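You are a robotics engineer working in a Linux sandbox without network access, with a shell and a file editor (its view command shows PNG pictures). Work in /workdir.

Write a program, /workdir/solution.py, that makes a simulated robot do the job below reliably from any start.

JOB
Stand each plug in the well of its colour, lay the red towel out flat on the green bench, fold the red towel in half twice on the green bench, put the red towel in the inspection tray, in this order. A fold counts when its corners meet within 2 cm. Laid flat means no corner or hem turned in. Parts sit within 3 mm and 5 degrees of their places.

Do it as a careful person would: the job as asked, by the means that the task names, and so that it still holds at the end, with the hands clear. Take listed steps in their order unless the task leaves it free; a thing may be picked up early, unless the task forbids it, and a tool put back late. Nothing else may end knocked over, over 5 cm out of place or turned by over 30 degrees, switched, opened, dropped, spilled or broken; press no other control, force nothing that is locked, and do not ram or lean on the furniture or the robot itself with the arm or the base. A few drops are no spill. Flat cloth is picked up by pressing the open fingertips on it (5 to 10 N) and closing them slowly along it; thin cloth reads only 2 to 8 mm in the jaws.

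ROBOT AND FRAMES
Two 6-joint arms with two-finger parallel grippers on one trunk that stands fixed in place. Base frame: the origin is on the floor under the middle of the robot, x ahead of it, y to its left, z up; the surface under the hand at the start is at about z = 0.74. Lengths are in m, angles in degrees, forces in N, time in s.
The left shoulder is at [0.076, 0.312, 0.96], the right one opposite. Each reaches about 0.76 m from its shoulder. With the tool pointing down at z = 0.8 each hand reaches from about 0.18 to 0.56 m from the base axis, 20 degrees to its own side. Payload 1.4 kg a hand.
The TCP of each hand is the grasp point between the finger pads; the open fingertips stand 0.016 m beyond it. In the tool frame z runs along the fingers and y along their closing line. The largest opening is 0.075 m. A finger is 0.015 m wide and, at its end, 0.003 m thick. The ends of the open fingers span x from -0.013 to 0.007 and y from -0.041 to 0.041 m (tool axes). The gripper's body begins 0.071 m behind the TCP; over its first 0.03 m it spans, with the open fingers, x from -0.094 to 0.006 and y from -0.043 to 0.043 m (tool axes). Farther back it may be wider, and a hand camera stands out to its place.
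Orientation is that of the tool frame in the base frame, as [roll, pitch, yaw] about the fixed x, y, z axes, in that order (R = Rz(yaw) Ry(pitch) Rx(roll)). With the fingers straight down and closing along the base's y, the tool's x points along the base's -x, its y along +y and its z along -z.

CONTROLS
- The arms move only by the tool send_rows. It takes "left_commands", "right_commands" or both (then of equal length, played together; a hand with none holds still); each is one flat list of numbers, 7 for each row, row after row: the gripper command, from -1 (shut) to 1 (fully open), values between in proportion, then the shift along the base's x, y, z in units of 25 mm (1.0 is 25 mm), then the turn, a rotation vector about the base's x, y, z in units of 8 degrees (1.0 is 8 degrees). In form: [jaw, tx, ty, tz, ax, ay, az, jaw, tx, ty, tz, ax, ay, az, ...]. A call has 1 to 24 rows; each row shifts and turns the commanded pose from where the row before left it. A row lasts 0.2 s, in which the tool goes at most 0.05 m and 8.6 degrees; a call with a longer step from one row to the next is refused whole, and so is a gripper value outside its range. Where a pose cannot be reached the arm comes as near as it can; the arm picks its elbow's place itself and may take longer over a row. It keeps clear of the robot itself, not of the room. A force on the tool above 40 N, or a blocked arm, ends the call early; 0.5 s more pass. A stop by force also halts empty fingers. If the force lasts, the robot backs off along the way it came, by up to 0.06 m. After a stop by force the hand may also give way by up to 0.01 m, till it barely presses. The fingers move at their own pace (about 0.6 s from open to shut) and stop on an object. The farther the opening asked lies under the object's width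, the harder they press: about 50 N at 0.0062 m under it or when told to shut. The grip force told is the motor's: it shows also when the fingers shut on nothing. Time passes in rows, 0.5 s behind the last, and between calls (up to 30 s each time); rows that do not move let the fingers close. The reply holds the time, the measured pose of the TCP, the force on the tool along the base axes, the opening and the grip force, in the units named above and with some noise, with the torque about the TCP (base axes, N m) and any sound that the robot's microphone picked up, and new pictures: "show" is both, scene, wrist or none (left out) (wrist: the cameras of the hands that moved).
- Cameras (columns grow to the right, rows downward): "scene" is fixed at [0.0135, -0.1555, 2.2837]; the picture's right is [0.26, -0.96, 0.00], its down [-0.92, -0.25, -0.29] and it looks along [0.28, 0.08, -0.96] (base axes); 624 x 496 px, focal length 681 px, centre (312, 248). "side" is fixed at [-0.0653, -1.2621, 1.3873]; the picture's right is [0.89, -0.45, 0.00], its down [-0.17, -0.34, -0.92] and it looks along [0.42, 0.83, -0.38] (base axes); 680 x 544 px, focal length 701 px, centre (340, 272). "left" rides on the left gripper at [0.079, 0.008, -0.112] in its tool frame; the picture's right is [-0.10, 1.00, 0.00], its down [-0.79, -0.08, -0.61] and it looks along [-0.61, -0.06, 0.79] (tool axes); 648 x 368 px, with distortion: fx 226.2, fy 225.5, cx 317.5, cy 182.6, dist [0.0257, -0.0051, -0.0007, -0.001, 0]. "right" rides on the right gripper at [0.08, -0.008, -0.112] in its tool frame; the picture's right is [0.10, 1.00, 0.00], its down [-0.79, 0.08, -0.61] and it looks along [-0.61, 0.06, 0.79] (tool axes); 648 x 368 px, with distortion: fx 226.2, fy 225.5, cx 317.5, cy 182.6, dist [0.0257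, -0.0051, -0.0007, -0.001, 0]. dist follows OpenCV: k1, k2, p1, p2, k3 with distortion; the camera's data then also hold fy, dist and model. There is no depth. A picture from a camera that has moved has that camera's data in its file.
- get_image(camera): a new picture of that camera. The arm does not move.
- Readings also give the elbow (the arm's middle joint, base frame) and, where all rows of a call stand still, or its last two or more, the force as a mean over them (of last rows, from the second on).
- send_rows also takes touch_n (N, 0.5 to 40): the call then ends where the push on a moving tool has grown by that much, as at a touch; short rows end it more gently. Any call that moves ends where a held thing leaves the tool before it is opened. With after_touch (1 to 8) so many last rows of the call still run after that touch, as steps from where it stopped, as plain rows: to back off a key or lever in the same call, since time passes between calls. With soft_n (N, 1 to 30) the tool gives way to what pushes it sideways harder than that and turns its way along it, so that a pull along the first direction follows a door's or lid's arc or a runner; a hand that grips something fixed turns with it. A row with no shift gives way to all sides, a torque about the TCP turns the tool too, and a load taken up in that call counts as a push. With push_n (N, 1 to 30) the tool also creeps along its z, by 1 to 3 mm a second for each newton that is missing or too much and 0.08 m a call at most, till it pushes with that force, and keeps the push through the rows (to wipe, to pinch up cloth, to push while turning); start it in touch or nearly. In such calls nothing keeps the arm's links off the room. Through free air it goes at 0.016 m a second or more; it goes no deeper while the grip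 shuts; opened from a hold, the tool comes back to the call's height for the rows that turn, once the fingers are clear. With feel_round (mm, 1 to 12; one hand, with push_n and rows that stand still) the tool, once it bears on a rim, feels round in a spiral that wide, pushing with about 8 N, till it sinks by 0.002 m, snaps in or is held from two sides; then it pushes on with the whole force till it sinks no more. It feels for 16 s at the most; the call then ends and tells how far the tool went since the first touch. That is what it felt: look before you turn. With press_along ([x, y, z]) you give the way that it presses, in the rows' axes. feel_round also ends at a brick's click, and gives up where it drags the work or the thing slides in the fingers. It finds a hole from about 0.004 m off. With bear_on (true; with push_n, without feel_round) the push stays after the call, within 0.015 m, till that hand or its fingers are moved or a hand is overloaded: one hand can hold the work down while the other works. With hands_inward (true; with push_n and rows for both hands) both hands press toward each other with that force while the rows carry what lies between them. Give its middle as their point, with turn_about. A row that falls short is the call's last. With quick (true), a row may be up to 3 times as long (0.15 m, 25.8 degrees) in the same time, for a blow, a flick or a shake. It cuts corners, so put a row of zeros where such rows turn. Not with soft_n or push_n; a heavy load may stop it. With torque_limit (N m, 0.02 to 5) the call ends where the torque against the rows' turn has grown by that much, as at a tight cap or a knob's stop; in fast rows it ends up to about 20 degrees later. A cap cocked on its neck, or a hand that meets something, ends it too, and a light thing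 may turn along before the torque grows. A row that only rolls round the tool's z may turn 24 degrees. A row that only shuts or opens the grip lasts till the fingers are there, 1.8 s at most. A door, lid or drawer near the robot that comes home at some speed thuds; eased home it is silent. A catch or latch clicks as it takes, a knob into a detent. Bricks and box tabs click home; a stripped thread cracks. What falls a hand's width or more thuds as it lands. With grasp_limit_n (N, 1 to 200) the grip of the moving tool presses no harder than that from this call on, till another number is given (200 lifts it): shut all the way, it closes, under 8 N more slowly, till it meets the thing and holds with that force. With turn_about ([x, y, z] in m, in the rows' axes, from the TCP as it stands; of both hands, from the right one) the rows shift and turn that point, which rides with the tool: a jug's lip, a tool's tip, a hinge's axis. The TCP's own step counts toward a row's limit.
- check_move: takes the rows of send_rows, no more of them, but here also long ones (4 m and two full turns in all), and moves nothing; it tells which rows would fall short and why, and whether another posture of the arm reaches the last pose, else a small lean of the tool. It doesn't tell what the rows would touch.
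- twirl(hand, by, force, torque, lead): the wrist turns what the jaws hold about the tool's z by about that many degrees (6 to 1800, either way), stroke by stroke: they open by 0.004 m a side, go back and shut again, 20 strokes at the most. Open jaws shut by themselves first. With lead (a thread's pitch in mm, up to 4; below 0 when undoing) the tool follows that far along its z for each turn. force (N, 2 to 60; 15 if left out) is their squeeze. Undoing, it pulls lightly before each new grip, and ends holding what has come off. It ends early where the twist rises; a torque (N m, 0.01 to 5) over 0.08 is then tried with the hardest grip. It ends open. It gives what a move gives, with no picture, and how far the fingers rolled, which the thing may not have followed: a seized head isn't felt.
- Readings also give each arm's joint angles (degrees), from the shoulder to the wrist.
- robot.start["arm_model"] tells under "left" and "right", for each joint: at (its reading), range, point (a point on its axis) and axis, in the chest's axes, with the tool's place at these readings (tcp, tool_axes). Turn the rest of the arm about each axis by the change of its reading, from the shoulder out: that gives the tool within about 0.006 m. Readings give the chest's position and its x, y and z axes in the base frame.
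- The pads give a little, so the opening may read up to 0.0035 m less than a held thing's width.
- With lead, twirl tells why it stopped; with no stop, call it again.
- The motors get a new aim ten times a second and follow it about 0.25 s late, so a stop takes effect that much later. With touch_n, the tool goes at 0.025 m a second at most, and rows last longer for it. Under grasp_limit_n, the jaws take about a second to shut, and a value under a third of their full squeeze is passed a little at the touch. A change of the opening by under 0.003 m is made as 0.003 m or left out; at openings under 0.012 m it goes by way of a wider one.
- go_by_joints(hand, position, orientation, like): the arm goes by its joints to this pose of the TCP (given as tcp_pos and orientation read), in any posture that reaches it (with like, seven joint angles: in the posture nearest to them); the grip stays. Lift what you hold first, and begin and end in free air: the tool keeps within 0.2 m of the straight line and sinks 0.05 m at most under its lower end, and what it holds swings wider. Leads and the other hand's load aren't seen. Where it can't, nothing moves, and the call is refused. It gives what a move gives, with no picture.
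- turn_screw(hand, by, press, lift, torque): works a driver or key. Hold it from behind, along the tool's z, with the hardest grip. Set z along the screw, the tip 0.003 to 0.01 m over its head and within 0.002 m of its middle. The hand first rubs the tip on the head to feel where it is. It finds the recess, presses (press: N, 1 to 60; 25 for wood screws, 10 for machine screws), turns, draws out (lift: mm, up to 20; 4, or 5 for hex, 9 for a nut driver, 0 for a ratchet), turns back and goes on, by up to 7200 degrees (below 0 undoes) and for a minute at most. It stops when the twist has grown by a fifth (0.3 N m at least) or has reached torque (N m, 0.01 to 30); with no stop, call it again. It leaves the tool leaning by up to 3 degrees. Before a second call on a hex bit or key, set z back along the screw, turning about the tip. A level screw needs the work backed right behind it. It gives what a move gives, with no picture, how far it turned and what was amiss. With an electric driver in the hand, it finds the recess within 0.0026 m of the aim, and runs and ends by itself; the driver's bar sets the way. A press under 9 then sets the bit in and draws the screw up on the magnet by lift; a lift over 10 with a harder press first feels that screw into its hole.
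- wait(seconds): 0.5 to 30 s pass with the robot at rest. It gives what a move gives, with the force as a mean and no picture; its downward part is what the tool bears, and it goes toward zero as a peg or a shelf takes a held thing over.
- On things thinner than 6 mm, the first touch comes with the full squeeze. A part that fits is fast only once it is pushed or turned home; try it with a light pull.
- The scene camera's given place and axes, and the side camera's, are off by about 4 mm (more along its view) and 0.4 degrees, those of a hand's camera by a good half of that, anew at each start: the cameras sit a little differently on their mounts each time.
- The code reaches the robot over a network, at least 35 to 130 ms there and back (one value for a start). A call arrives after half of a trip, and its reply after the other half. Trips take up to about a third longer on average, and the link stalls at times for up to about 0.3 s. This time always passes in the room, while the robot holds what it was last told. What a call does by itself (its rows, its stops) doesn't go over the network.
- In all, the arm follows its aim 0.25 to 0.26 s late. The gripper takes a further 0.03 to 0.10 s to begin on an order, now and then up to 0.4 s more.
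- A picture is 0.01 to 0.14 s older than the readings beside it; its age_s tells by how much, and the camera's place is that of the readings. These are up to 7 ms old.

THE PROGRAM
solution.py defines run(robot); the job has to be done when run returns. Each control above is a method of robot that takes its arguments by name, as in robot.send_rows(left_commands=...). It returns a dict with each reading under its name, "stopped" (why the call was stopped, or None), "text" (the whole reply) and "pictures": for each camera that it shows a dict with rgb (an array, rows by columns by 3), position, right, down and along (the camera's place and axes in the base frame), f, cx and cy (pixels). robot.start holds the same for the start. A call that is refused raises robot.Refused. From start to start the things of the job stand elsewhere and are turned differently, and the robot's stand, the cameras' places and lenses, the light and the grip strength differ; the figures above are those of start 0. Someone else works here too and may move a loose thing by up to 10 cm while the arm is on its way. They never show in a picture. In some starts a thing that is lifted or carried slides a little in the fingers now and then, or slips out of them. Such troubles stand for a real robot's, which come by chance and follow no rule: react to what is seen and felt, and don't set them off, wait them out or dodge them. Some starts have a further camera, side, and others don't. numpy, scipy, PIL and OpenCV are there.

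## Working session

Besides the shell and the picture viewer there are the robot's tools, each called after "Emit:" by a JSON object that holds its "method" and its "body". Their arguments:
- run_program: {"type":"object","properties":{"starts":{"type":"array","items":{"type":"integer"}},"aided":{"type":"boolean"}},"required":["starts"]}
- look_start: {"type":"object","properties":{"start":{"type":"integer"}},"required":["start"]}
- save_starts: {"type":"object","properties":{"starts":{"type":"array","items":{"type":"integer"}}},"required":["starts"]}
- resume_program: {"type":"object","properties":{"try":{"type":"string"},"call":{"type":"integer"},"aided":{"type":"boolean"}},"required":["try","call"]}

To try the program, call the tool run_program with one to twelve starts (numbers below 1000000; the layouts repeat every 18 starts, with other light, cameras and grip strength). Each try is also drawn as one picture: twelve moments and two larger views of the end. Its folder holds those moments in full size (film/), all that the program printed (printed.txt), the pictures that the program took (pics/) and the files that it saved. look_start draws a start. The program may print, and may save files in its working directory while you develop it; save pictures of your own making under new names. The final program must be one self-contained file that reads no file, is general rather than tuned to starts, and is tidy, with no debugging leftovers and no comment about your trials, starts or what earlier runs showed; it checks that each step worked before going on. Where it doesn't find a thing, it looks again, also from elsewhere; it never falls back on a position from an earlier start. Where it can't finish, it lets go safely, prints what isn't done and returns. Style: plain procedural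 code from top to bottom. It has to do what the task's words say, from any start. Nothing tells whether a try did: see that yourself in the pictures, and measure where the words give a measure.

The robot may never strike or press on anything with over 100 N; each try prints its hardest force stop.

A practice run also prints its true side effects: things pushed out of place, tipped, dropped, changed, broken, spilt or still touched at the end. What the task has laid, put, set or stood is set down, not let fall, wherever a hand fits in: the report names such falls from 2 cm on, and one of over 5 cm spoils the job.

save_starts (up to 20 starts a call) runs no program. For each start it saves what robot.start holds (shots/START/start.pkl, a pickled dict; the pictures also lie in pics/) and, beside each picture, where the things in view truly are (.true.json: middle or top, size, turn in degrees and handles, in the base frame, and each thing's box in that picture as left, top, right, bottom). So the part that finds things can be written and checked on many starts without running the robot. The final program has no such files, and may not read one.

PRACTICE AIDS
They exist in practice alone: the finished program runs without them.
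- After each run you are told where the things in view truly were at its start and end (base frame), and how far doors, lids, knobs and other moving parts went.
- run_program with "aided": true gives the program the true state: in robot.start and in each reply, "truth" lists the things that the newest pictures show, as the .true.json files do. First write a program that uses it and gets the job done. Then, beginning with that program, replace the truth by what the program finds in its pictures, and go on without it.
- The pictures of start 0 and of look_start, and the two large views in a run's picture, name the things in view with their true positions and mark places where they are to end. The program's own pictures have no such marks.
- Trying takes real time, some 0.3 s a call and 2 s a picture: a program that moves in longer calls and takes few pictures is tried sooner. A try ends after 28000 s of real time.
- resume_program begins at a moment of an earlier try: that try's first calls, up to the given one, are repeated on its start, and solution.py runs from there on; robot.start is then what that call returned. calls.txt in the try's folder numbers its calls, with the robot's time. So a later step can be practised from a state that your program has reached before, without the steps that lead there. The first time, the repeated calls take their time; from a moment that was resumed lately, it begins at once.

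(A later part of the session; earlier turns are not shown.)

```bash
cd /workdir; cat src/00_head.py src/10_geometry.py src/20_arm.py
```

```text
"""Stand six plugs in their wells, then flatten a towel, fold it twice and lay it in the tray.

All places are kept in the bench frame: origin in the middle of the bench top, x away from
the robot, y to its left, z up. Lengths are in m.
"""
import itertools
from types import SimpleNamespace as Record

import cv2
import numpy as np
from scipy import ndimage
from scipy.optimize import least_squares

EX, EY, EZ = np.eye(3)
HANDS = ("left", "right")

# The things of the job.
BENCH_Z = 0.74
BENCH_HALF = np.array([0.3497, 0.4593])
BENCH_BEVEL = 0.0012
RACK_TOP = 0.024
RACK_HALF = np.array([0.0385, 0.1203])
WELLS_MIDDLE = np.array([0.0078, 0.0019, 0.0])
WELL_PITCH = 0.040
WELL_FLOOR = 0.008
TRAY_FLOOR = 0.004
TRAY_AHEAD = 0.161
TRAY_HALF = 0.119
COLOURS = ("white", "yellow", "orange", "green", "blue", "black")
FOOT_RADIUS = {colour: 0.009 + 0.0015 * i for i, colour in enumerate(COLOURS)}
FOOT_TOP = 0.020
PLUG_TOP = 0.056
PLUG_ROW = ([-0.012, -0.112, 0.0], [0.012, 0.112, WELL_FLOOR + PLUG_TOP])
HANDLE_RADIUS = 0.0072
LYING_HEIGHT = 0.0095
LYING_TILT = dict(zip(COLOURS, np.radians([93, 96, 97, 100, 100, 94])))
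TOWEL_SIDE = 0.352

# The robot.
ARM_BASE = {"left": np.array([0.06, 0.3, 0.96]), "right": np.array([0.06, -0.3, 0.96])}
SHOULDER_OUT, UPPER_ARM, FOREARM, WRIST = 0.02, 0.264, 0.2523, 0.074
FOREARM_BEND = np.radians(13.76)
TCP_FROM_WRIST = np.array([0.044, 0.0, 0.1665])
JOINT_RANGE = np.radians([[-148, 148], [-88, 118], [22, 175], [-88, 88], [-88, 88], [-118, 118]])
SLAB = ([-0.10, -0.43, 0.797], [0.16, 0.43, 0.86])
POST = ([-0.14, -0.05, 0.0], [-0.02, 0.05, 2.0])
FULL_OPEN = 0.075
TIP = 0.016

# Handling the plugs.
GRIP_HEIGHT = 0.045
PLUG_OPENING = 0.030
CARRY_RISE = 0.09
RELAY_COST = 3.0
HOLDS = list(itertools.product(HANDS, (0, 12, 24, 36, 46, 54, 60, -15, -30, -42, -48)))
TOUCH = 12.0

# Handling the towel.
CLOTH_LEAST = 0.0007
LONGEST_HANG = 0.47
LIGHT_PUSH = 4.0
SLIDE_OPENING = 0.070

# The map of the bench: x down the rows, y along the columns.
CELL = 0.002
MAP_HALF = BENCH_HALF + 0.10


class Trouble(Exception):
    """A step of the job could not be done."""


class Slipped(Exception):
    """A hand has lost what it held."""


# ---------------------------------------------------------------- geometry

def unit(v):
    v = np.asarray(v, float)
    return v / np.maximum(np.linalg.norm(v, axis=-1, keepdims=True), 1e-12)


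def length(v):
    return np.linalg.norm(v, axis=-1)


def rotation(vector):
    return cv2.Rodrigues(np.asarray(vector, float))[0]


def rotation_vector(matrix):
    return cv2.Rodrigues(np.ascontiguousarray(matrix))[0].ravel()


def at_height(xy, z):
    xy = np.asarray(xy, float)[..., :2]
    return np.concatenate([xy, np.full(xy.shape[:-1] + (1,), z)], -1)


def heading(v):
    return np.arctan2(v[1], v[0])


def direction(angle):
    return np.array([np.cos(angle), np.sin(angle), 0.0])


def tool_axes(yaw, lean=0.0, toward=None):
    """Fingers down with the camera behind them as seen along yaw, then leant so that
    the fingers point toward a heading (by default toward yaw)."""
    toward = yaw if toward is None else toward
    return rotation(np.cross(direction(toward), EZ) * lean) @ rotation(EZ * yaw) @ np.diag([-1.0, 1.0, -1.0])


def project(view, points):
    local = (np.asarray(points, float) - view.place) @ view.axes
    x, y = np.moveaxis(local[..., :2] / np.maximum(local[..., 2:], 1e-4), -1, 0)
    k1, k2, p1, p2, k3 = view.dist
    r2 = np.minimum(x * x + y * y, 4.0)
    gain = 1 + k1 * r2 + k2 * r2 ** 2 + k3 * r2 ** 3
    bent = [x * gain + 2 * p1 * x * y + p2 * (r2 + 2 * x * x), y * gain + p1 * (r2 + 2 * y * y) + 2 * p2 * x * y]
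    return np.stack(bent, -1) * view.focal + view.centre


def rays(view, pixels):
    pixels = np.asarray(pixels, float)
    lens = np.array([[view.focal[0], 0, view.centre[0]], [0, view.focal[1], view.centre[1]], [0, 0, 1]])
    flat = cv2.undistortPoints(pixels.reshape(-1, 1, 2), lens, view.dist).reshape(pixels.shape)
    return unit(at_height(flat, 1.0) @ view.axes.T)


def on_plane(view, pixels, z=0.0):
    ray = rays(view, pixels)
    return view.place + ray * ((z - view.place[2]) / np.minimum(ray[..., 2:], -1e-3))


def in_picture(view, pixels, border=1):
    height, width = view.rgb.shape[:2]
    return np.all((pixels >= border) & (pixels <= np.array([width, height]) - 1 - border), -1)


def sample(image, pixels):
    """Values of an image between its pixels."""
    pixels = np.asarray(pixels, np.float32)
    flat = pixels.reshape(-1, 2)
    flat = np.vstack([flat, np.zeros((-len(flat) % 256, 2), np.float32)]).reshape(-1, 256, 2)
    values = cv2.remap(image.astype(np.float32, copy=False), flat, None, cv2.INTER_LINEAR,
                       borderMode=cv2.BORDER_REPLICATE)
    return values.reshape((-1,) + image.shape[2:])[:pixels.size // 2].reshape(pixels.shape[:-1] + image.shape[2:])


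def shape_mask(view, corners):
    """The pixels that a convex shape covers."""
    points = np.vstack([np.linspace(a, b, 12) for a, b in itertools.combinations(corners, 2)])
    points = points[unit(points - view.place) @ view.axes[:, 2] > 0.45]
    mask = np.zeros(view.light.shape, np.uint8)
    if len(points) > 2:
        cv2.fillConvexPoly(mask, cv2.convexHull(np.round(project(view, points)).astype(np.int32)), 1)
    return mask > 0


def nudged(view, change):
    """The view with its camera shifted by change[:3] and turned by change[3:]."""
    return Record(**{**vars(view), "place": view.place + change[:3], "axes": rotation(change[3:]) @ view.axes})


def map_points(z=0.0):
    x, y = (np.arange(-half, half, CELL) + CELL / 2 for half in MAP_HALF)
    return at_height(np.stack(np.meshgrid(x, y, indexing="ij"), -1), z)


def map_place(cells):
    return (np.asarray(cells, float) + 0.5) * CELL - MAP_HALF


def map_value(chart, points):
    cells = (np.asarray(points, float)[..., :2] + MAP_HALF) / CELL - 0.5
    return sample(chart, cells[..., ::-1])


def top_view(view, image, z=0.0):
    """An image of this view, laid out on the map at height z; zero where the view ends."""
    pixels = project(view, map_points(z)).astype(np.float32)
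    return cv2.remap(image.astype(np.float32), pixels, None, cv2.INTER_LINEAR)


def blobs(mask):
    """The connected parts of a mask, largest first."""
    count, labels, stats, _ = cv2.connectedComponentsWithStats(mask.astype(np.uint8))
    order = 1 + np.argsort(-stats[1:, cv2.CC_STAT_AREA])
    return [labels == i for i in order[:12]]


def disc(radius):
    return cv2.getStructuringElement(cv2.MORPH_ELLIPSE, (2 * radius + 1, 2 * radius + 1))


def grown(mask, radius):
    return cv2.dilate(mask.astype(np.uint8), disc(radius)) > 0


def shrunk(mask, radius):
    return cv2.erode(mask.astype(np.uint8), disc(radius)) > 0


def bounding_rectangle(points):
    """Middle, short and long side, and the heading of the short side."""
    middle, (a, b), angle = cv2.minAreaRect(np.asarray(points, np.float32)[:, :2] * 1000)
    return np.array(middle) / 1000, min(a, b) / 1000, max(a, b) / 1000, np.radians(angle + (0 if a < b else 90))


# ---------------------------------------------------------------- the arm and its errors

def chain(hand, q):
    """TCP, tool axes, and the places of shoulder, elbow and the two wrist joints, in the base frame."""
    axes = rotation(EZ * q[0])
    shoulder = ARM_BASE[hand] + SHOULDER_OUT * axes[:, 0]
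    along = lambda angle: np.sin(angle) * axes[:, 0] + np.cos(angle) * EZ
    elbow = shoulder + UPPER_ARM * along(q[1])
    wrist = elbow + FOREARM * along(q[1] + q[2] - FOREARM_BEND)
    cuff = wrist + WRIST * along(q[1] + q[2] + q[3])
    tool = axes @ rotation(EY * (q[1] + q[2] + q[3])) @ rotation(EX * q[4]) @ rotation(EZ * q[5])
    return cuff + tool @ TCP_FROM_WRIST, tool, np.array([shoulder, elbow, wrist, cuff])


def joints_for(hand, place, axes):
    """Joint angles for a pose in the base frame; the elbow's is far out of range if the pose is too far."""
    cuff = place - axes @ TCP_FROM_WRIST - ARM_BASE[hand]
    turn = heading(cuff)
    local = rotation(-EZ * turn) @ axes
    pitch = np.arctan2(local[0, 2], local[2, 2]) % (2 * np.pi)
    out = length(cuff[:2]) - SHOULDER_OUT - WRIST * np.sin(pitch)
    up = cuff[2] - WRIST * np.cos(pitch)
    cosine = (out ** 2 + up ** 2 - UPPER_ARM ** 2 - FOREARM ** 2) / (2 * UPPER_ARM * FOREARM)
    bend = np.arccos(np.clip(cosine, -1, 1)) - 3 * max(cosine - 1, 0)
    lift = np.arctan2(out, up) - np.arctan2(FOREARM * np.sin(bend), UPPER_ARM + FOREARM * np.cos(bend))
    return np.array([turn, lift, bend + FOREARM_BEND, pitch - lift - bend - FOREARM_BEND,
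                     -np.arcsin(np.clip(local[1, 2], -1, 1)), np.arctan2(local[1, 0], local[1, 1])])


def read_pose(reply, hand):
    roll, pitch, yaw = np.radians(reply[hand + "_orientation"])
    return np.array(reply[hand + "_tcp_pos"]), rotation(EZ * yaw) @ rotation(EY * pitch) @ rotation(EX * roll)


def read_joints(job, hand):
    return joints_for(hand, *read_pose(job.reply, hand))


def joint_errors(q, errors):
    """Offsets of the six joints, with the sag of the three that carry the arm."""
    hand_load = 0.2 * np.sin(q[1] + q[2] + q[3])
    elbow_load = 0.8 * np.sin(q[1] + q[2] - FOREARM_BEND) + hand_load
    loads = np.array([1.2 * np.sin(q[1]) + elbow_load, elbow_load, hand_load])
    return errors[:6] + np.r_[0, errors[6:9] * loads, 0, 0]


def true_pose(job, hand, q, errors=None):
    """Where the tool really is on the bench when the motors read q."""
    errors = job.arms[hand].errors if errors is None else errors
    place, axes, _ = chain(hand, q + joint_errors(q, errors))
    tilt = rotation([*errors[18:20], 0.0])
    return (ARM_BASE[hand] + errors[9:12] + tilt @ (place - ARM_BASE[hand]) - job.origin) @ job.frame, job.frame.T @ tilt @ axes


def motor_joints(job, hand, place, axes):
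    """What the motors must read for the tool to be really at this pose."""
    errors = job.arms[hand].errors
    tilt = rotation([*errors[18:20], 0.0])
    from_base = job.frame @ place + job.origin - errors[9:12] - ARM_BASE[hand]
    q = joints_for(hand, ARM_BASE[hand] + from_base @ tilt, tilt.T @ job.frame @ axes)
    return q - joint_errors(q - joint_errors(q, errors), errors)


def pose(job, hand):
    return true_pose(job, hand, read_joints(job, hand))


def slack(q):
    """Degrees left to the nearest end of a joint's range."""
    return np.degrees(np.minimum(q - JOINT_RANGE[:, 0], JOINT_RANGE[:, 1] - q).min())


def reach(job, hand, place, axes):
    return slack(motor_joints(job, hand, np.asarray(place, float), axes))


def arm_base(job, hand):
    return (ARM_BASE[hand] - job.origin) @ job.frame


def camera_pose(job, hand, q, errors):
    """Place and axes of a hand's camera."""
    place, axes = true_pose(job, hand, q, errors)
    arm = job.arms[hand]
    return place + axes @ (arm.mount_place + errors[12:15]), axes @ rotation(errors[15:18]) @ arm.mount_axes


def new_arm(start, hand):
    """The errors of an arm: 6 joint offsets, 3 sags, the shift of its base, shift and turn of its camera, 2 base tilts."""
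    place, axes = read_pose(start, hand)
    view = raw_view(start["pictures"][hand])
    usual_errors = np.r_[np.radians([0, 0.25, -0.1, 0, 0, 0, 0.33, 0.6, 0.5]), 0.002, 0, -0.0037, 0, 0, -0.002, 0, 0, 0, 0, -0.015]
    spread = np.r_[np.radians([0.7, 0.7, 0.7, 3.2, 2.0, 2.0, 0.3, 0.6, 0.5]), [0.006] * 3, [0.002] * 3, [0.005] * 3, 0.004, 0.006]
    # The readings are about right at the fingertips, so a joint's offset comes with a shift that offsets it.
    link = np.eye(len(spread))
    usual = np.radians([0, 25, 95, 55, 0, 0])
    for i in range(6):
        link[9:12, i] = (chain(hand, usual)[0] - chain(hand, usual + 1e-4 * np.eye(6)[i])[0]) / 1e-4
    return Record(errors=usual_errors, doubt=link @ np.diag(spread ** 2) @ link.T, opening=start[hand + "_grip_width"],
                  least_width=-1.0, mount_place=axes.T @ (view.place - place), mount_axes=axes.T @ view.axes)
```

```bash
cd /workdir; cat src/30_views.py src/40_motion.py
```

```text
# ---------------------------------------------------------------- pictures and the fixed things in them

def raw_view(picture):
    rgb = np.asarray(picture["rgb"], np.float32)
    return Record(rgb=rgb, place=np.array(picture["position"], float),
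                  axes=np.stack([picture["right"], picture["down"], picture["along"]], 1).astype(float),
                  focal=np.array([picture["f"], picture.get("fy", picture["f"])]),
                  centre=np.array([picture["cx"], picture["cy"]]),
                  dist=np.array(picture.get("dist", np.zeros(5)), float))


def add_colours(view):
    """Take the colour cast out by the greys in the picture, and add maps of the colours that matter."""
    some = view.rgb[::4, ::4].reshape(-1, 3)
    some = some[(some.min(1) > 25) & (some.max(1) < 245)]
    shares = some / some.mean(1, keepdims=True)
    cast = np.ones(3)
    for width in (0.14, 0.09, 0.06):
        grey = length(shares - cast) < width
        cast = np.median(shares[grey], 0) if grey.sum() > 50 else cast
    view.rgb = (view.rgb / cast).astype(np.float32)
    view.soft = cv2.GaussianBlur(view.rgb, (0, 0), 0.7)
    red, green, blue = np.moveaxis(view.soft, -1, 0)
    view.light = (red + green + blue) / 3
    total = 3 * view.light + 30
    view.bench = np.clip(np.minimum(green - red, 1.6 * (green - blue)) / total / 0.09, -0.3, 1.2)
    view.wood = np.clip(np.minimum(red - blue, 1.6 * (green - blue)) / total / 0.13, -0.3, 1.2)
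    view.red = (red - green - np.abs(green - blue)) / total / 0.25
    view.shades = handle_shades(view)
    return view


def rectangle_edges(half, count):
    """Points on the sides of a rectangle about the origin, and the way inward at each."""
    points, inward = [], []
    for axis, sign in itertools.product((0, 1), (-1, 1)):
        n = max(4, int(count * half[1 - axis] / half.sum() / 2))
        side = np.zeros((n, 3))
        side[:, axis] = sign * half[axis]
        side[:, 1 - axis] = np.linspace(-0.94, 0.94, n) * half[1 - axis]
        points.append(side)
        inward.append(np.tile(-sign * np.eye(3)[axis], (n, 1)))
    return np.vstack(points), np.vstack(inward)


def bench_edges():
    points, inward = rectangle_edges(BENCH_HALF, 260)
    return Record(points=points - BENCH_BEVEL * EZ, inward=inward, colour="bench")


def in_rack(rack, points):
    """From the frame of the wooden rack of wells (its middle and heading) to the bench frame."""
    return np.asarray(points, float) @ rotation(EZ * rack[2]).T + [rack[0], rack[1], 0.0]


def well_place(rack, colour):
    return in_rack(rack, WELLS_MIDDLE + (2.5 - COLOURS.index(colour)) * WELL_PITCH * EY)


def tray_height(job, points, margin=0.0):
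    """How high the tray stands at these places, with its rim and its rack made wider by a margin."""
    local = ((at_height(points, 0.0) - at_height(job.rack, 0.0)) @ rotation(EZ * job.rack[2]))[..., :2]
    from_floor = np.abs(local - [TRAY_AHEAD, 0]).max(-1)
    high = (from_floor < TRAY_HALF + 0.008 + margin) | np.all(np.abs(local) < RACK_HALF + 0.008 + margin, -1)
    return np.where(from_floor < TRAY_HALF - margin, TRAY_FLOOR, high * RACK_TOP)


def rack_edges(rack):
    points, inward = rectangle_edges(RACK_HALF, 90)
    return Record(points=in_rack(rack, points + RACK_TOP * EZ), inward=inward @ rotation(EZ * rack[2]).T, colour="wood")


def well_edges(rack, colours):
    ring = np.array([direction(angle) for angle in np.arange(16) * np.pi / 8])
    points = [well_place(rack, c) + ring * (FOOT_RADIUS[c] + 0.0003) + (RACK_TOP - 0.0015) * EZ for c in colours]
    return Record(points=np.reshape(points, (-1, 3)), inward=np.tile(ring, (len(colours), 1)), colour="well")


def edge_pixels(view, edges):
    """Which of the edge points are in view, their pixels, and the way inward in the picture."""
    pixels = project(view, edges.points)
    seen = in_picture(view, pixels, 3) & (unit(edges.points - view.place) @ view.axes[:, 2] > 0.45)
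    along = project(view, edges.points + 0.001 * np.cross(edges.inward, EZ)) - pixels
    across = unit(along[:, ::-1] * [-1, 1])
    across *= np.sign(np.sum(across * (project(view, edges.points + 0.001 * edges.inward) - pixels), 1))[:, None]
    return np.flatnonzero(seen), pixels[seen], across[seen]


def find_edges(view, edges, span):
    """Search across each edge, span pixels either way. Returns the indices, pixels and normals of the finds."""
    index, pixels, across = edge_pixels(view, edges)
    if len(index) == 0:
        return index, pixels, across
    steps = np.arange(-span - 2, span + 2.1, 0.5)
    lines = pixels[:, None] + steps[None, :, None] * across[:, None]
    if edges.colour == "well":
        light = sample(view.light, lines)
        rise = (light[:, 8:] - light[:, :-8]) / (light[:, 8:] + 10) * (sample(view.wood, lines)[:, 8:] > 0.5) * 1.5
    else:
        colour = sample(getattr(view, edges.colour), lines)
        rise = colour[:, 8:] - np.maximum(colour[:, :-8], 0)
    usable = in_picture(view, lines) & (sample(view.hidden, lines) < 0.5)
    rise = rise * (usable[:, 8:] & usable[:, :-8])
    best = np.argmax(rise - 0.1 * np.abs(steps[4:-4]) / max(span, 4), 1)
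    rows = np.arange(len(best))
    found = rise[rows, best] > 0.4
    near = best[:, None] + np.arange(9)
    slope = length(np.gradient(sample(view.soft, lines), axis=1))[rows[:, None], near]
    weight = np.maximum(slope - 0.5 * slope.max(1, keepdims=True), 0) + 1e-9
    offset = (weight * steps[near]).sum(1) / weight.sum(1)
    return index[found], (pixels + offset[:, None] * across)[found], across[found]


def fit_edges(view_of, edges_of, doubt, spans, start=None):
    """Fit parameters (expected to be zero within the covariance doubt) so that model edges meet those in a picture.
    Returns them, their new covariance, and how many points agree."""
    values = np.zeros(len(doubt)) if start is None else start
    whiten = np.linalg.cholesky(np.linalg.inv(doubt)).T
    for span in spans:
        finds = [find_edges(view_of(values), edges, span) if span < 6 or edges.colour != "well" else None
                 for edges in edges_of(values)]
        scale = max(0.6, span / 7)

        def misses(trial):
            view = view_of(trial)
            return np.concatenate([np.sum((project(view, edges.points[find[0]]) - find[1]) * find[2], 1)
                                   for edges, find in zip(edges_of(trial), finds) if find is not None])

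        for _ in range(5):
            miss = misses(values)
            slopes = np.stack([(misses(values + 1e-5 * step) - miss) / 1e-5 for step in np.eye(len(values))], 1)
            weight = 1 / (1 + (miss / scale) ** 2) / (2 * scale)
            system = np.vstack([slopes * weight[:, None], whiten])
            values = values - np.linalg.lstsq(system, np.r_[miss * weight, whiten @ values], rcond=None)[0]
    return values, np.linalg.inv(system.T @ system), int(np.sum(np.abs(misses(values)) < 1.0))


def find_bench(job):
    """Set the bench frame from the scene camera, and correct that camera by the bench's known shape."""
    view = add_colours(raw_view(job.robot.get_image(camera="scene")["pictures"]["scene"]))
    view.hidden = np.zeros_like(view.light)
    parts = blobs(grown(shrunk(view.bench > 0.5, 1), 1))
    if not parts:
        return False
    green = sum(part for part in parts if part.sum() > 0.02 * parts[0].sum()) > 0
    middle, short, long, yaw = bounding_rectangle(on_plane(view, np.argwhere(green)[:, ::-1], BENCH_Z))
    if max(abs(short - 2 * BENCH_HALF[0]), abs(long - 2 * BENCH_HALF[1])) > 0.08:
        return False
    yaw += np.pi * (direction(yaw)[:2] @ middle < 0)

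    def from_bench(change):
        origin, frame = at_height(middle + change[:2], BENCH_Z), rotation(EZ * (yaw + change[2]))
        moved = nudged(view, change[3:])
        moved.place, moved.axes = (moved.place - origin) @ frame, frame.T @ moved.axes
        return moved

    doubt = np.diag(np.array([0.03, 0.03, 0.05, 0.004, 0.004, 0.012, 0.006, 0.006, 0.006]) ** 2)
    change, _, agreeing = fit_edges(from_bench, lambda _: [bench_edges()], doubt, (16, 8, 4, 2.5))
    job.origin, job.frame = at_height(middle + change[:2], BENCH_Z), rotation(EZ * (yaw + change[2]))
    job.scene = from_bench(change)
    return agreeing > 90


def scene_view(job, reply=None):
    picture = (reply or job.robot.get_image(camera="scene"))["pictures"]["scene"]
    view = add_colours(raw_view(picture))
    view.place, view.axes = job.scene.place, job.scene.axes
    view.hidden = (arm_mask(job, view, "left") | arm_mask(job, view, "right") | stand_mask(job, view)).astype(np.float32)
    dev_view(job, "scene", view, picture)  #DEV
    return view


def rack_likeness(view, rack):
    """How well the view shows wood on the rack, neither wood nor bench in the tray, and bench round the two."""
    def mean(image, points):
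        pixels = project(view, in_rack(rack, points))
        seen = sample(view.hidden, pixels) < 0.5
        return np.sum(np.clip(sample(image, pixels), 0, 1) * seen) / max(seen.sum(), 1)

    grid = np.stack(np.meshgrid(*[np.linspace(-0.9, 0.9, 12)] * 2), -1).reshape(-1, 2)
    ring = rectangle_edges(np.array([0.19, 0.145]), 60)[0] + (TRAY_AHEAD - RACK_HALF[0]) * EX
    return (mean(view.wood, at_height(grid * RACK_HALF, RACK_TOP)) + mean(view.bench, ring)
            - mean(np.maximum(view.wood, view.bench), at_height(grid * TRAY_HALF + [TRAY_AHEAD, 0], TRAY_FLOOR)))


def find_rack(view):
    """Middle and heading of the wooden rack of wells, which lies across the near end of the tray; or None.
    A part of it may be hidden."""
    wood = top_view(view, view.wood, RACK_TOP) > 0.55
    wood &= np.all(np.abs(map_points()[..., :2]) < BENCH_HALF, -1)
    guesses = []
    for part in blobs(shrunk(grown(wood, 2), 2))[:4]:
        middle, *sides, yaw = bounding_rectangle(map_place(np.argwhere(part)))
        for quarter, flush in itertools.product(range(4), itertools.product((-1, 0, 1), repeat=2)):
            spare, turn = RACK_HALF - np.roll(sides, quarter) / 2, yaw + quarter * np.pi / 2
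            if spare.min() > -0.012 and part.sum() * CELL ** 2 > 0.004:
                guesses.append(np.r_[middle + rotation(EZ * turn)[:2, :2] @ (flush * spare), turn])
    if not guesses:
        return None
    guess = max(guesses, key=lambda rack: rack_likeness(view, rack))
    change, _, agreeing = fit_edges(lambda _: view, lambda change: [rack_edges(guess + change)],
                                    np.diag([0.01, 0.01, 0.08]) ** 2, (5, 3, 2))
    return guess + change if agreeing > 28 and rack_likeness(view, guess + change) > 0.65 else None


# ---------------------------------------------------------------- moving

def finger_corners(opening, side):
    """Corners of a hull round one finger, in the tool frame."""
    levels = ((TIP, -0.010, 0.003), (-0.064, -0.094, 0.027))
    return np.array([[x, side * (opening / 2 + y), z] for z, back, thick in levels
                     for x in (back, 0.006) for y in (0.0, thick)])


def arm_balls(job, hand, q, opening=FULL_OPEN):
    """Middles and radii of balls that cover the hand and the arm, in the bench frame."""
    place, axes, (shoulder, elbow, wrist, cuff) = chain(hand, q)
    half = opening / 2
    tool = np.array([[-0.002, side * (half + 0.002), 0.008, 0.009] for side in (-1, 1)]
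                    + [[-0.018, side * (half + 0.006), -0.022, 0.022] for side in (-1, 1)]
                    + [[x, side * (half + 0.010), -0.056, 0.020] for side in (-1, 1) for x in (-0.008, -0.044, -0.078)]
                    + [[-0.044, 0, -0.085, 0.056], [-0.044, 0, -0.140, 0.036], [0.030, 0, -0.125, 0.020],
                       [0.085, 0, -0.117, 0.028]])
    motor = cuff + 0.055 * unit(np.cross(cuff - wrist, np.cross(EZ, direction(q[0]))))
    links = [motor, cuff, (cuff + wrist) / 2, *np.linspace(wrist, elbow, 6), *np.linspace(elbow, shoulder, 5)[1:]]
    middles = np.vstack([place + tool[:, :3] @ axes.T, links])
    return (middles - job.origin) @ job.frame, np.r_[tool[:, 3], 0.04, 0.045, 0.06, [0.045] * 5, 0.06, [0.045] * 4]


def arm_mask(job, view, hand):
    """The pixels of a view that an arm may cover."""
    mask = np.zeros(view.light.shape, np.uint8)
    for middle, radius in zip(*arm_balls(job, hand, read_joints(job, hand), job.reply[hand + "_grip_width"])):
        depth = (middle - view.place) @ view.axes[:, 2]
        if depth > 0.4 * length(middle - view.place):
            size = view.focal[0] * (1.15 * radius + 0.015) * length(middle - view.place) / depth ** 2
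            cv2.circle(mask, tuple(np.round(project(view, middle)).astype(int).tolist()), int(size), 1, -1)
    return mask > 0


def stand_mask(job, view):
    """The pixels of a view that the slab under the arms covers."""
    return shape_mask(view, (np.array(list(itertools.product(*np.transpose(SLAB)))) - job.origin) @ job.frame)


def box_distance(points, low, high):
    return length(np.maximum(np.maximum(low - points, points - high), 0))


def leaflet_distance(job, points):
    if job.leaflet is None:
        return np.ones(np.shape(points)[:-1])
    local = (points - job.leaflet.foot) @ job.leaflet.axes
    return box_distance(local, [0, -job.leaflet.half, -0.2], [0.3, job.leaflet.half, 0.315])


def fixed_distance(job, points):
    """Distance of points from the robot's own stand, from the leaflet and from the row of plugs once it is complete."""
    in_base = points @ job.frame.T + job.origin
    distances = [box_distance(in_base, *SLAB), box_distance(in_base, *POST), leaflet_distance(job, points)]
    if len(job.seated) == len(COLOURS):
        distances.append(box_distance((points - in_rack(job.rack, WELLS_MIDDLE)) @ rotation(EZ * job.rack[2]), *PLUG_ROW))
    return np.min(distances, 0)


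def arm_gap(balls, others):
    return (length(balls[0][:, None] - others[0]) - balls[1][:, None] - others[1]).min()


def room(job, hand, q, opening=FULL_OPEN, other=None):
    """Least gap between this arm and the stand, the leaflet and the other arm."""
    middles, radii = arm_balls(job, hand, q, opening)
    gap = (fixed_distance(job, middles) - radii)[:-2].min()
    return gap if other is None else min(gap, arm_gap((middles, radii), other))


def other_hand(hand):
    return HANDS[1 - HANDS.index(hand)]


def is_holding(job, hand):
    return job.arms[hand].least_width > 0


def other_balls(job, hand):
    return arm_balls(job, other_hand(hand), read_joints(job, other_hand(hand)))


def send(job, rows, **options):
    """Play rows (by hand) in calls of 24 at most, until one is stopped."""
    count = len(next(iter(rows.values())))
    show = options.pop("show", None)
    for first in range(0, count, 24):
        commands = {hand + "_commands": np.ravel(steps[first:first + 24]).tolist() for hand, steps in rows.items()}
        last = {"show": show} if show and first + 24 >= count else {}
        job.reply = job.robot.send_rows(**commands, **options, **last)
        for hand in HANDS:
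            if job.reply[hand + "_grip_width"] < job.arms[hand].least_width:
                job.arms[hand].least_width = -1.0
                raise Slipped("it slipped out of the %s hand" % hand)
        if job.reply["stopped"]:
            return False
    return True


def jaw(job, hand):
    return float(np.clip(2 * job.arms[hand].opening / FULL_OPEN - 1, -1, 1))


def follow(job, paths, speed=0.15, rest=0, **options):
    """Lead hands through poses of the motors (base frame) in straight lines, in step with each other."""
    rows = {hand: [] for hand in paths}
    here = {hand: read_pose(job.reply, hand) for hand in paths}
    for goals in zip(*paths.values()):
        goals = dict(zip(paths, goals))
        steps = {hand: np.r_[(goals[hand][0] - here[hand][0]) / 0.025,
                             np.degrees(rotation_vector(goals[hand][1] @ here[hand][1].T)) / 8] for hand in paths}
        count = max(1, *(int(np.ceil(max(length(step[:3]) / (8 * speed), length(step[3:]) / min(1.0, 8 * speed))))
                         for step in steps.values()))
        for hand in paths:
            rows[hand] += [[jaw(job, hand), *steps[hand] / count]] * count
        here = goals
    for hand in paths:
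        rows[hand] += [[jaw(job, hand), 0, 0, 0, 0, 0, 0]] * rest
    return send(job, rows, **options)


def move(job, paths, **options):
    """Lead hands through true poses (bench frame) in straight lines."""
    return follow(job, {hand: [chain(hand, motor_joints(job, hand, np.asarray(place, float), axes))[:2]
                               for place, axes in path] for hand, path in paths.items()}, **options)


def shift(job, hand, by, **options):
    place, axes = read_pose(job.reply, hand)
    return follow(job, {hand: [(place + job.frame @ by, axes)]}, **options)


def set_jaws(job, hands, opening, rows=1, **options):
    """Open or shut the jaws of one hand or of several, over so many rows."""
    steps = {}
    for hand in [hands] if isinstance(hands, str) else hands:
        before = 2 * job.reply[hand + "_grip_width"] / FULL_OPEN - 1
        job.arms[hand].opening, job.arms[hand].least_width = opening, -1.0
        steps[hand] = [[value, 0, 0, 0, 0, 0, 0] for value in np.linspace(min(before, 1), jaw(job, hand), rows + 1)[1:]]
    return send(job, steps, **options)


def joint_path(job, hand, goal, height):
    """Joint angles from here to the goal with the fingertips at least so high, clear of everything; or None."""
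    here, other = read_joints(job, hand), other_balls(job, hand)
    opening = job.reply[hand + "_grip_width"]

    def raised(q, by):
        place, axes, _ = chain(hand, q)
        return joints_for(hand, place + by * EZ, axes)

    def tip_height(q):
        return chain(hand, q)[0][2] - TIP - job.origin[2]

    wanted = min(0.015, room(job, hand, here, opening, other) - 0.003, room(job, hand, goal, opening, other) - 0.003)
    lowest = min(height, tip_height(here), tip_height(goal)) - 0.01
    folded = lambda q: np.r_[q[0], FOLDED[1:5], q[5]]
    for stops in ([], [raised((here + goal) / 2, 0.05)], [raised(here, 0.06), raised(goal, 0.06)],
                  [raised(here, 0.14), raised(goal, 0.14)], [folded((here + goal) / 2)], [folded(here), folded(goal)]):
        stops = [here, *stops, goal]
        path = []
        for a, b in zip(stops, stops[1:]):
            turn = np.degrees(max(np.abs(b - a).max(), length(rotation_vector(chain(hand, b)[1] @ chain(hand, a)[1].T))))
            path += list(np.linspace(a, b, 2 + int(max(turn / 7.5, length(chain(hand, b)[0] - chain(hand, a)[0]) / 0.036)))[1:])
        if all(slack(q) > min(0, slack(here)) and tip_height(q) > lowest and room(job, hand, q, opening, other) > wanted
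               for q in path):
            return path
    return None


def swing(job, hand, goal, height=0.10, beside=False, **options):
    """Go through free air to these joint angles. The other arm makes way, unless this one is to work beside it."""
    path = joint_path(job, hand, goal, height)
    tight = path is None or min(arm_gap(arm_balls(job, hand, q), other_balls(job, hand)) for q in path) < 0.05
    if tight and not beside and not is_holding(job, other_hand(hand)):
        park(job, other_hand(hand), away=True)
        path = joint_path(job, hand, goal, height)
    if path is None:
        raise Trouble("the %s arm has no clear way" % hand)
    return follow(job, {hand: [chain(hand, q)[:2] for q in path]}, **{"speed": 0.22, **options})


def travel(job, hand, place, axes, height=0.10, beside=False, **options):
    """Go to a pose by way of free air: up, across and down."""
    here, held = pose(job, hand)
    if here[2] - TIP < height - 0.01:
        move(job, {hand: [(at_height(here, height + TIP), held)]})
    if place[2] - TIP >= height - 0.01:
        return swing(job, hand, motor_joints(job, hand, place, axes), height, beside, **options)
    swing(job, hand, motor_joints(job, hand, at_height(place, height + TIP), axes), height, beside)
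    return move(job, {hand: [(place, axes)]}, **options)


FOLDED = np.radians([0, -28, 118, 82, 0, 0])


def covered_share(job, hand, q, points):
    """The share of these points that the arm would hide from the scene camera."""
    middles, radii = arm_balls(job, hand, q)
    sights = unit(points - job.scene.place)
    off = length(np.cross(sights[:, None], middles - job.scene.place))
    return np.mean(np.any(off < 1.15 * radii + 0.02, 1))


def park(job, hand, keep_in_view=None, away=False):
    """Fold the arm out of the way of the other one, or out of the scene camera's sight of some points."""
    here = read_joints(job, hand)
    if keep_in_view is not None and covered_share(job, hand, here, keep_in_view) == 0:
        return
    outward = 1 if hand == "left" else -1
    choices = [np.r_[np.radians(turn) * outward, FOLDED[1:]] for turn in ([75] if away else range(-60, 136, 15))]
    cost = lambda q: abs(q[0] - here[0]) + (0 if away else 300 * covered_share(job, hand, q, keep_in_view))
    place, axes = pose(job, hand)
    if place[2] < 0.10:
        move(job, {hand: [(at_height(place, 0.11), axes)]})
    for q in sorted(choices, key=cost):
        if np.abs(q - here).max() < 0.05:
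            return
        path = joint_path(job, hand, q, 0.10)
        if path is not None:
            follow(job, {hand: [chain(hand, step)[:2] for step in path]}, speed=0.22)
            return
```

```bash
cd /workdir; cat src/70_cloth_moves.py src/72_outline.py
```

```text
# ---------------------------------------------------------------- handling cloth

def wrapped(angle):
    return (angle + np.pi) % (2 * np.pi) - np.pi


def tip(job, hand):
    place, axes = pose(job, hand)
    return place + TIP * axes[:, 2]


def tool_yaw(axes):
    return heading(axes[:, 1]) - np.pi / 2


def ground_place(point, axes):
    """Where the TCP is when the lowest part of the fingertips is at this point."""
    return point - axes @ [np.interp(axes[2, 0], [-0.15, 0.15], [0.006, -0.010]), 0, TIP]


def elbow_is_bent(q, axes):
    """A straight arm reads forces badly; the less the hand leans, the more easily it can bend the elbow by leaning."""
    return np.degrees(q[2]) > np.interp(-axes[2, 2], [0.3, 0.75, 1.0], [34, 48, 58])


def pinch_holds(job, around, hand, spots, leans=(0, 12, 24, 36, 46, 54, -15, -30)):
    """Ways for a hand to pinch cloth, the best first. Each spot gives a point, the heading that the jaws close along,
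    their opening and a cost."""
    holds = []
    on_bench = [spot for spot in spots
                if np.all((np.abs(spot.point) + np.abs(direction(spot.closing)) * spot.opening / 2)[:2] < BENCH_HALF - 0.004)]
    for spot, side in itertools.product(on_bench, (-90, 90)):
        yaw, ways = spot.closing + np.radians(side), []
        for lean in leans:
            axes = tool_axes(yaw, np.radians(lean))
            place = ground_place(spot.point + 0.003 * EZ, axes)
            cost = pose_cost(job, around, hand, place, axes) + (lean / 18) ** 2 + spot.cost
            cost += 5 * (not elbow_is_bent(motor_joints(job, hand, place + 0.03 * EZ, axes), axes))
            ways.append(Record(**{**vars(spot), "cost": cost}, hand=hand, yaw=yaw, axes=axes))
        holds.append(min(ways, key=lambda way: way.cost))
    return sorted((hold for hold in holds if hold.cost < np.inf), key=lambda hold: hold.cost)


def corner_holds(job, around, hand, corner, top_only=False):
    """Ways to pinch the very tip of a corner: one finger pins it, the other sweeps it up from the bench.
    With both fingers on the cloth, they take its top layer only."""
    spots = []
    for turn in np.radians([0, -22, 22, -45, 45]):
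        closing = direction(heading(corner.inward) + turn)
        middle = 0.012 * corner.inward + 0.015 * closing if top_only else 0.023 * corner.inward + (0.007 * abs(turn) - 0.015) * closing
        spots.append(Record(point=corner.tip + middle, closing=heading(closing), opening=0.030, cost=(turn / 0.6) ** 2, corner=corner,
                            creep=0.6 * closing, dip=0.0 if top_only else 0.04))
    return pinch_holds(job, around, hand, spots)


def press(job, poses, push):
    """Bring the fingertips of one hand or of both from close above to these poses, and press them down."""
    above = {hand: [(place + 0.02 * EZ, axes)] for hand, (place, axes) in poses.items()}
    move(job, above, speed=0.08, rest=1)
    for hand in poses:
        settle(job, hand, *above[hand][0])
    move(job, {hand: [(place + 0.001 * EZ, axes)] for hand, (place, axes) in poses.items()}, speed=0.04, touch_n=TOUCH)
    send(job, {hand: [[jaw(job, hand), 0, 0, 0, 0, 0, 0]] * 4 for hand in poses}, push_n=push, press_along=[0, 0, -1])


def pinch(job, poses, push, creep=np.zeros(3)):
    """Press the open fingertips on the cloth and close them slowly along it; the hand creeps with them
    by so much for each unit that they close. True if each hand has some."""
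    press(job, poses, push)
    pressed = {hand: (pose(job, hand)[0] - poses[hand][0]) * 1000 for hand in poses}  #DEV
    for _ in range(4):
        widths = np.r_[np.arange(max(job.reply[hand + "_grip_width"] for hand in poses), 0.008, -0.006), 0, 0]
        rows = [[2 * width / FULL_OPEN - 1, *job.frame @ creep * -closed / 0.025, 0, 0, 0]
                for width, closed in zip(widths[1:], np.diff(widths))]
        if send(job, {hand: rows for hand in poses}, push_n=push, press_along=[0, 0, -1]):
            break
    set_jaws(job, list(poses), 0.0, grasp_limit_n=40)
    [state(job, hand, "pinched", pressed[hand], (pose(job, hand)[0] - poses[hand][0]) * 1000) for hand in poses]  #DEV
    move(job, {hand: [(pose(job, hand)[0] + 0.015 * EZ, pose(job, hand)[1])] for hand in poses}, speed=0.05, rest=1)
    return all([has_cloth(job, hand) for hand in poses])


def take_corner(job, hold, leeway=0.04):
    """Look at the place of a hold from close by, as it may have moved (by the leeway at most), and pinch it; after
    a miss, a little farther in. The hand dips so that its outer finger keeps to the bench."""
    hand, corner, offset = hold.hand, Record(**vars(hold.corner)), hold.point - hold.corner.tip
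    axes = rotation(np.cross(direction(hold.closing), EZ) * hold.dip) @ hold.axes
    for attempt, farther in enumerate((0.0, 0.003, 0.008, 0.015)):
        place = ground_place(corner.tip + offset + farther * corner.inward, axes)
        job.arms[hand].opening = hold.opening + farther / 2
        travel(job, hand, place + 0.07 * EZ, axes, height=0.06 if attempt else 0.10, rest=1)
        view = hand_view(job, hand)
        moved = corner_shift(view, corner)
        note("corner moved", moved)  #DEV
        if moved is None or length(moved) > leeway + 0.01 * (attempt > 0):
            return False
        corner.tip = corner.tip + moved
        if pinch(job, {hand: (place + moved - at_height(drift(job, hand, view), 0.0), axes)}, 8, hold.creep):
            hold.point = corner.tip + offset + farther * corner.inward
            return True
    return False


def has_cloth(job, hand):
    held = job.reply[hand + "_grip_width"] > CLOTH_LEAST
    job.arms[hand].least_width = CLOTH_LEAST / 2 if held else -1.0
    return held


def eased(job, hand, point, axes):
    """The pose with the fingertips at this point, leant from these axes no more than the arm's reach asks; or None."""
    across = np.cross(direction(heading(point - arm_base(job, hand))), EZ)
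    leans = [across * lean for lean in range(-72, 125, 4)] + [job.frame[1] * lean for lean in range(4, 45, 4)]
    for lean in sorted(leans, key=length):
        leant = rotation(np.radians(lean)) @ axes
        q = motor_joints(job, hand, point - TIP * leant[:, 2], leant)
        if slack(q) > 4 and elbow_is_bent(q, leant) and room(job, hand, q, 0.01) > 0.008:
            return point - TIP * leant[:, 2], leant
    return None


def upright(job, hand, point, yaw=None):
    """A key for tip_paths: the fingers point down at this point, and are turned as near to a yaw as the wrist allows."""
    out = heading(point - arm_base(job, hand))
    return np.asarray(point, float), tool_axes(out if yaw is None else out + np.clip(wrapped(yaw - out), -1.9, 1.9))


def arms_meet(job, joints):
    """Whether two arms with shut jaws come too close while they go in step through these joint angles."""
    return len(joints) == 2 and any(arm_gap(*(arm_balls(job, hand, q, 0.01) for hand, q in zip(joints, qs))) < 0.003
                                    for qs in zip(*joints.values()))


def tip_paths(job, keys, starts=None):
    """Poses that lead the fingertips of hands in step and in straight lines through keys (a point and the wanted axes);
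    None if that cannot be done."""
    stops = {}
    for hand in keys:
        poses = [starts[hand] if starts else pose(job, hand)] + [eased(job, hand, *key) for key in keys[hand]]
        if any(stop is None for stop in poses):
            return None
        stops[hand] = np.array([np.r_[place + TIP * axes[:, 2], motor_joints(job, hand, place, axes)] for place, axes in poses])
    if arms_meet(job, {hand: rows[1:, 3:] for hand, rows in stops.items()}):
        return None
    spans = np.max([np.maximum(length(steps[:, :3]) / 0.029, np.abs(steps[:, 3:]).max(1) / 0.13)
                    for steps in (np.diff(rows, axis=0) for rows in stops.values())], 0)
    paths = {hand: [eased(job, hand, row[:3], true_pose(job, hand, row[3:])[1])
                    for a, b, span in zip(rows, rows[1:], spans) for row in np.linspace(a, b, 2 + int(span))[1:]]
             for hand, rows in stops.items()}
    if any(step is None for path in paths.values() for step in path):
        return None
    return None if arms_meet(job, {hand: [motor_joints(job, hand, *step) for step in paths[hand]] for hand in paths}) else paths


def lead(job, keys, **options):
    paths = tip_paths(job, keys)
    if paths is None:
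        raise Trouble("the towel cannot be led that way")
    return move(job, paths, **options)


def let_go(job, hands=HANDS):
    """Lower what the hands hold to the bench, open the jaws gently and rise clear of the cloth."""
    for hand in hands:
        if is_holding(job, hand) and tip(job, hand)[2] > 0.06:
            go_vertically(job, hand, 0.05)
    set_jaws(job, hands, 0.03, rows=3)
    for hand in hands:
        if tip(job, hand)[2] < 0.09:
            go_vertically(job, hand, 0.10)


def go_vertically(job, hand, height):
    place, axes = pose(job, hand)
    goal = at_height(tip(job, hand), height)
    move(job, tip_paths(job, {hand: [(goal, axes)]}) or {hand: [(goal - TIP * axes[:, 2], axes)]}, speed=0.08)


# ---------------------------------------------------------------- the towel's outline

def towel_in(view, z=0.004):
    """What a view shows of the towel: the places that it covers, its outline (anticlockwise), middle and area; or None."""
    red = (top_view(view, view.red, z) > 0.5) & (top_view(view, view.hidden, z) < 0.5)
    parts = blobs(grown(shrunk(grown(red, 1), 2), 1))
    if not parts or parts[0].sum() * CELL ** 2 < 0.002:
        return None
    covered = ndimage.binary_fill_holes(parts[0])
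    points = at_height(map_place(np.argwhere(covered)), 0.0)
    border = cv2.findContours(covered.astype(np.uint8), cv2.RETR_EXTERNAL, cv2.CHAIN_APPROX_NONE)[0][0][:, 0, ::-1]
    return Record(covered=covered, points=points, outline=at_height(map_place(border), 0.0),
                  middle=points.mean(0), area=len(points) * CELL ** 2)


def corner_near(towel, end):
    """A tip of the outline, the way inward from it, and the angle that the towel fills round it."""
    near = towel.points[length(towel.points - end) < 0.045]
    return Record(tip=end, inward=unit(near.mean(0) - end), angle=2 * len(near) * CELL ** 2 / 0.045 ** 2)


def outermost(towel, outward):
    out = towel.outline @ outward
    end = towel.outline[np.argmax(out)]
    return corner_near(towel, towel.outline[(out > out.max() - 0.002) & (length(towel.outline - end) < 0.01)].mean(0))


def corner_shift(view, corner):
    """How far from its known place a close view shows a corner; None if it doesn't show it."""
    steps = np.arange(-0.05, 0.05, 0.001)
    points = corner.tip + at_height(np.stack(np.meshgrid(steps, steps), -1), 0.003)
    pixels = project(view, points)
    red = shrunk((sample(view.red, pixels) > 0.5) & (sample(view.hidden, pixels) < 0.5) & in_picture(view, pixels), 1)
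    offsets = at_height(points[red] - corner.tip, 0.0)
    if len(offsets) < 100:
        return None
    out = -offsets @ corner.inward - 0.25 * np.abs(offsets @ np.cross(EZ, corner.inward))
    moved = offsets[out > out.max() - 0.002].mean(0)
    return moved - 0.001 * corner.inward if length(moved) < 0.04 else None


def outline_corners(towel):
    """The tips of the outline, anticlockwise."""
    corners = []
    for corner in sorted((outermost(towel, direction(angle)) for angle in np.radians(np.arange(0, 360, 15))), key=lambda corner: corner.angle):
        if all(length(corner.tip - other.tip) > 0.035 for other in corners):
            corners.append(corner)
    return sorted(corners, key=lambda corner: heading(corner.tip - towel.middle))


def hems(towel):
    """Pairs of tips that may be the two ends of one side of the towel, with the towel on the left of the way from
    the first to the second; the likeliest first. The far one is best: it trailed when the towel was laid out."""
    found = []
    for first, second in itertools.permutations(outline_corners(towel), 2):
        span, along = length(second.tip - first.tip), unit(second.tip - first.tip)
        beyond = np.max((towel.outline - first.tip) @ np.cross(along, EZ))
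        chord = np.linspace(first.tip, second.tip, 12)
        wavy = length(chord[:, None] - towel.outline).min(1).max()
        if 0.24 < span < 0.38 and beyond < 0.035 and wavy < 0.045:
            blunt = sum((max(np.degrees(corner.angle) - 105, 0) / 15) ** 2 + (max(75 - np.degrees(corner.angle), 0) / 30) ** 2
                        for corner in (first, second))
            short = (max(TOWEL_SIDE - 0.015 - span, 0) / 0.03) ** 2
            found.append(Record(cost=blunt + short + (max(beyond, wavy) / 0.025) ** 2 + 1.5 * (1 - along[1]), ends=(first, second)))
    return sorted(found, key=lambda hem: hem.cost)


def four_corners(towel):
    """The corners (anticlockwise) of a towel that lies about as a rectangle. Beside its tip, each has the place where
    the lines of its two sides meet."""
    middle, short, long, yaw = bounding_rectangle(towel.outline)
    offsets, lines = towel.outline - at_height(middle, 0.0), []
    for side in range(4):
        out, along = direction(yaw + side * np.pi / 2), direction(yaw + (side + 1) * np.pi / 2)
        near = (np.abs(offsets @ along) < 0.38 * (long, short)[side % 2]) & (offsets @ out > 0)
        slope, reach = np.polyfit(offsets[near] @ along, offsets[near] @ out + CELL / 2, 1) if near.sum() > 4 else (0.0, 0.0)
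        lines.append(np.r_[(out - slope * along)[:2], reach])
    corners = []
    for side in range(4):
        pair, outward = np.array([lines[side - 1], lines[side]]), direction(yaw + (side - 0.5) * np.pi / 2)
        meeting = at_height(middle + np.linalg.lstsq(pair[:, :2], pair[:, 2], rcond=None)[0], 0.0)
        corners.append(Record(tip=outermost(towel, outward).tip, inward=-outward, meeting=meeting))
    return corners


def sides_of(towel):
    """The near, right, far and left side of a towel that lies about as a rectangle: the middle, the way inward and the length."""
    corners = four_corners(towel)
    sides = [Record(tip=(a.meeting + b.meeting) / 2, inward=unit(np.cross(EZ, b.meeting - a.meeting)), span=length(b.meeting - a.meeting))
             for a, b in zip(corners, corners[1:] + corners[:1])]
    near = int(np.argmax([side.inward[0] for side in sides]))
    return sides[near:] + sides[:near]


def fills_rectangle(towel):
    _, short, long, _ = bounding_rectangle(towel.outline)
    return towel.area > 0.82 * short * long


def has_shape(towel, folds):
    """Whether the outline is that of the towel laid flat and folded in half so many times."""
    if not fills_rectangle(towel):
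        return False
    spans = np.sort([side.span for side in sides_of(towel)])
    missing = max((corner.tip - corner.meeting) @ corner.inward for corner in four_corners(towel))
    note("SHAPE", folds, round(towel.area / TOWEL_SIDE ** 2, 3), spans * 1000, missing * 1000)  #DEV
    over = spans - TOWEL_SIDE * np.where(np.arange(4) < 2 * folds, 0.5, 1.0)
    return (over.min() > -0.015 and over.max() < 0.012 + 0.004 * folds and missing < 0.0125 + 0.004 * folds
            and towel.area > (0.955 - 0.04 * folds) * TOWEL_SIDE ** 2 / 2 ** folds)


def shows_towel(view, towel):
    """Whether a hand's view shows the towel where it was."""
    near = length(map_points()[..., :2] - view.tool[0][:2]) < 0.16
    seen = near & (top_view(view, 1 - view.hidden, 0.006) > 0.99)
    wrong = seen & np.where(top_view(view, view.red, 0.006) > 0.5, ~grown(towel.covered, 6), shrunk(towel.covered, 6))
    note("  wrong", round(wrong.sum() * CELL ** 2 * 1e4, 1))  #DEV
    return wrong.sum() * CELL ** 2 < 0.0015


def find_towel(job):
    """The towel as the scene camera shows it, or else as a hand's camera does."""
    towel = towel_in(look_at_bench(job))
    towel_truth(job, "look"); side_shot(job)  #DEV
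    for x, y in itertools.product((-0.25, 0.0), (0.0, 0.3, -0.3)):
        point = None if towel else next(viewpoints(job, np.array([x, y, 0.0])), None)
        if point:
            travel(job, point.hand, point.place, point.axes, rest=1)
            towel = towel_in(scene_view(job)) or towel_in(hand_view(job, point.hand))
    if towel is None:
        raise Trouble("the towel was not found")
    return towel
```

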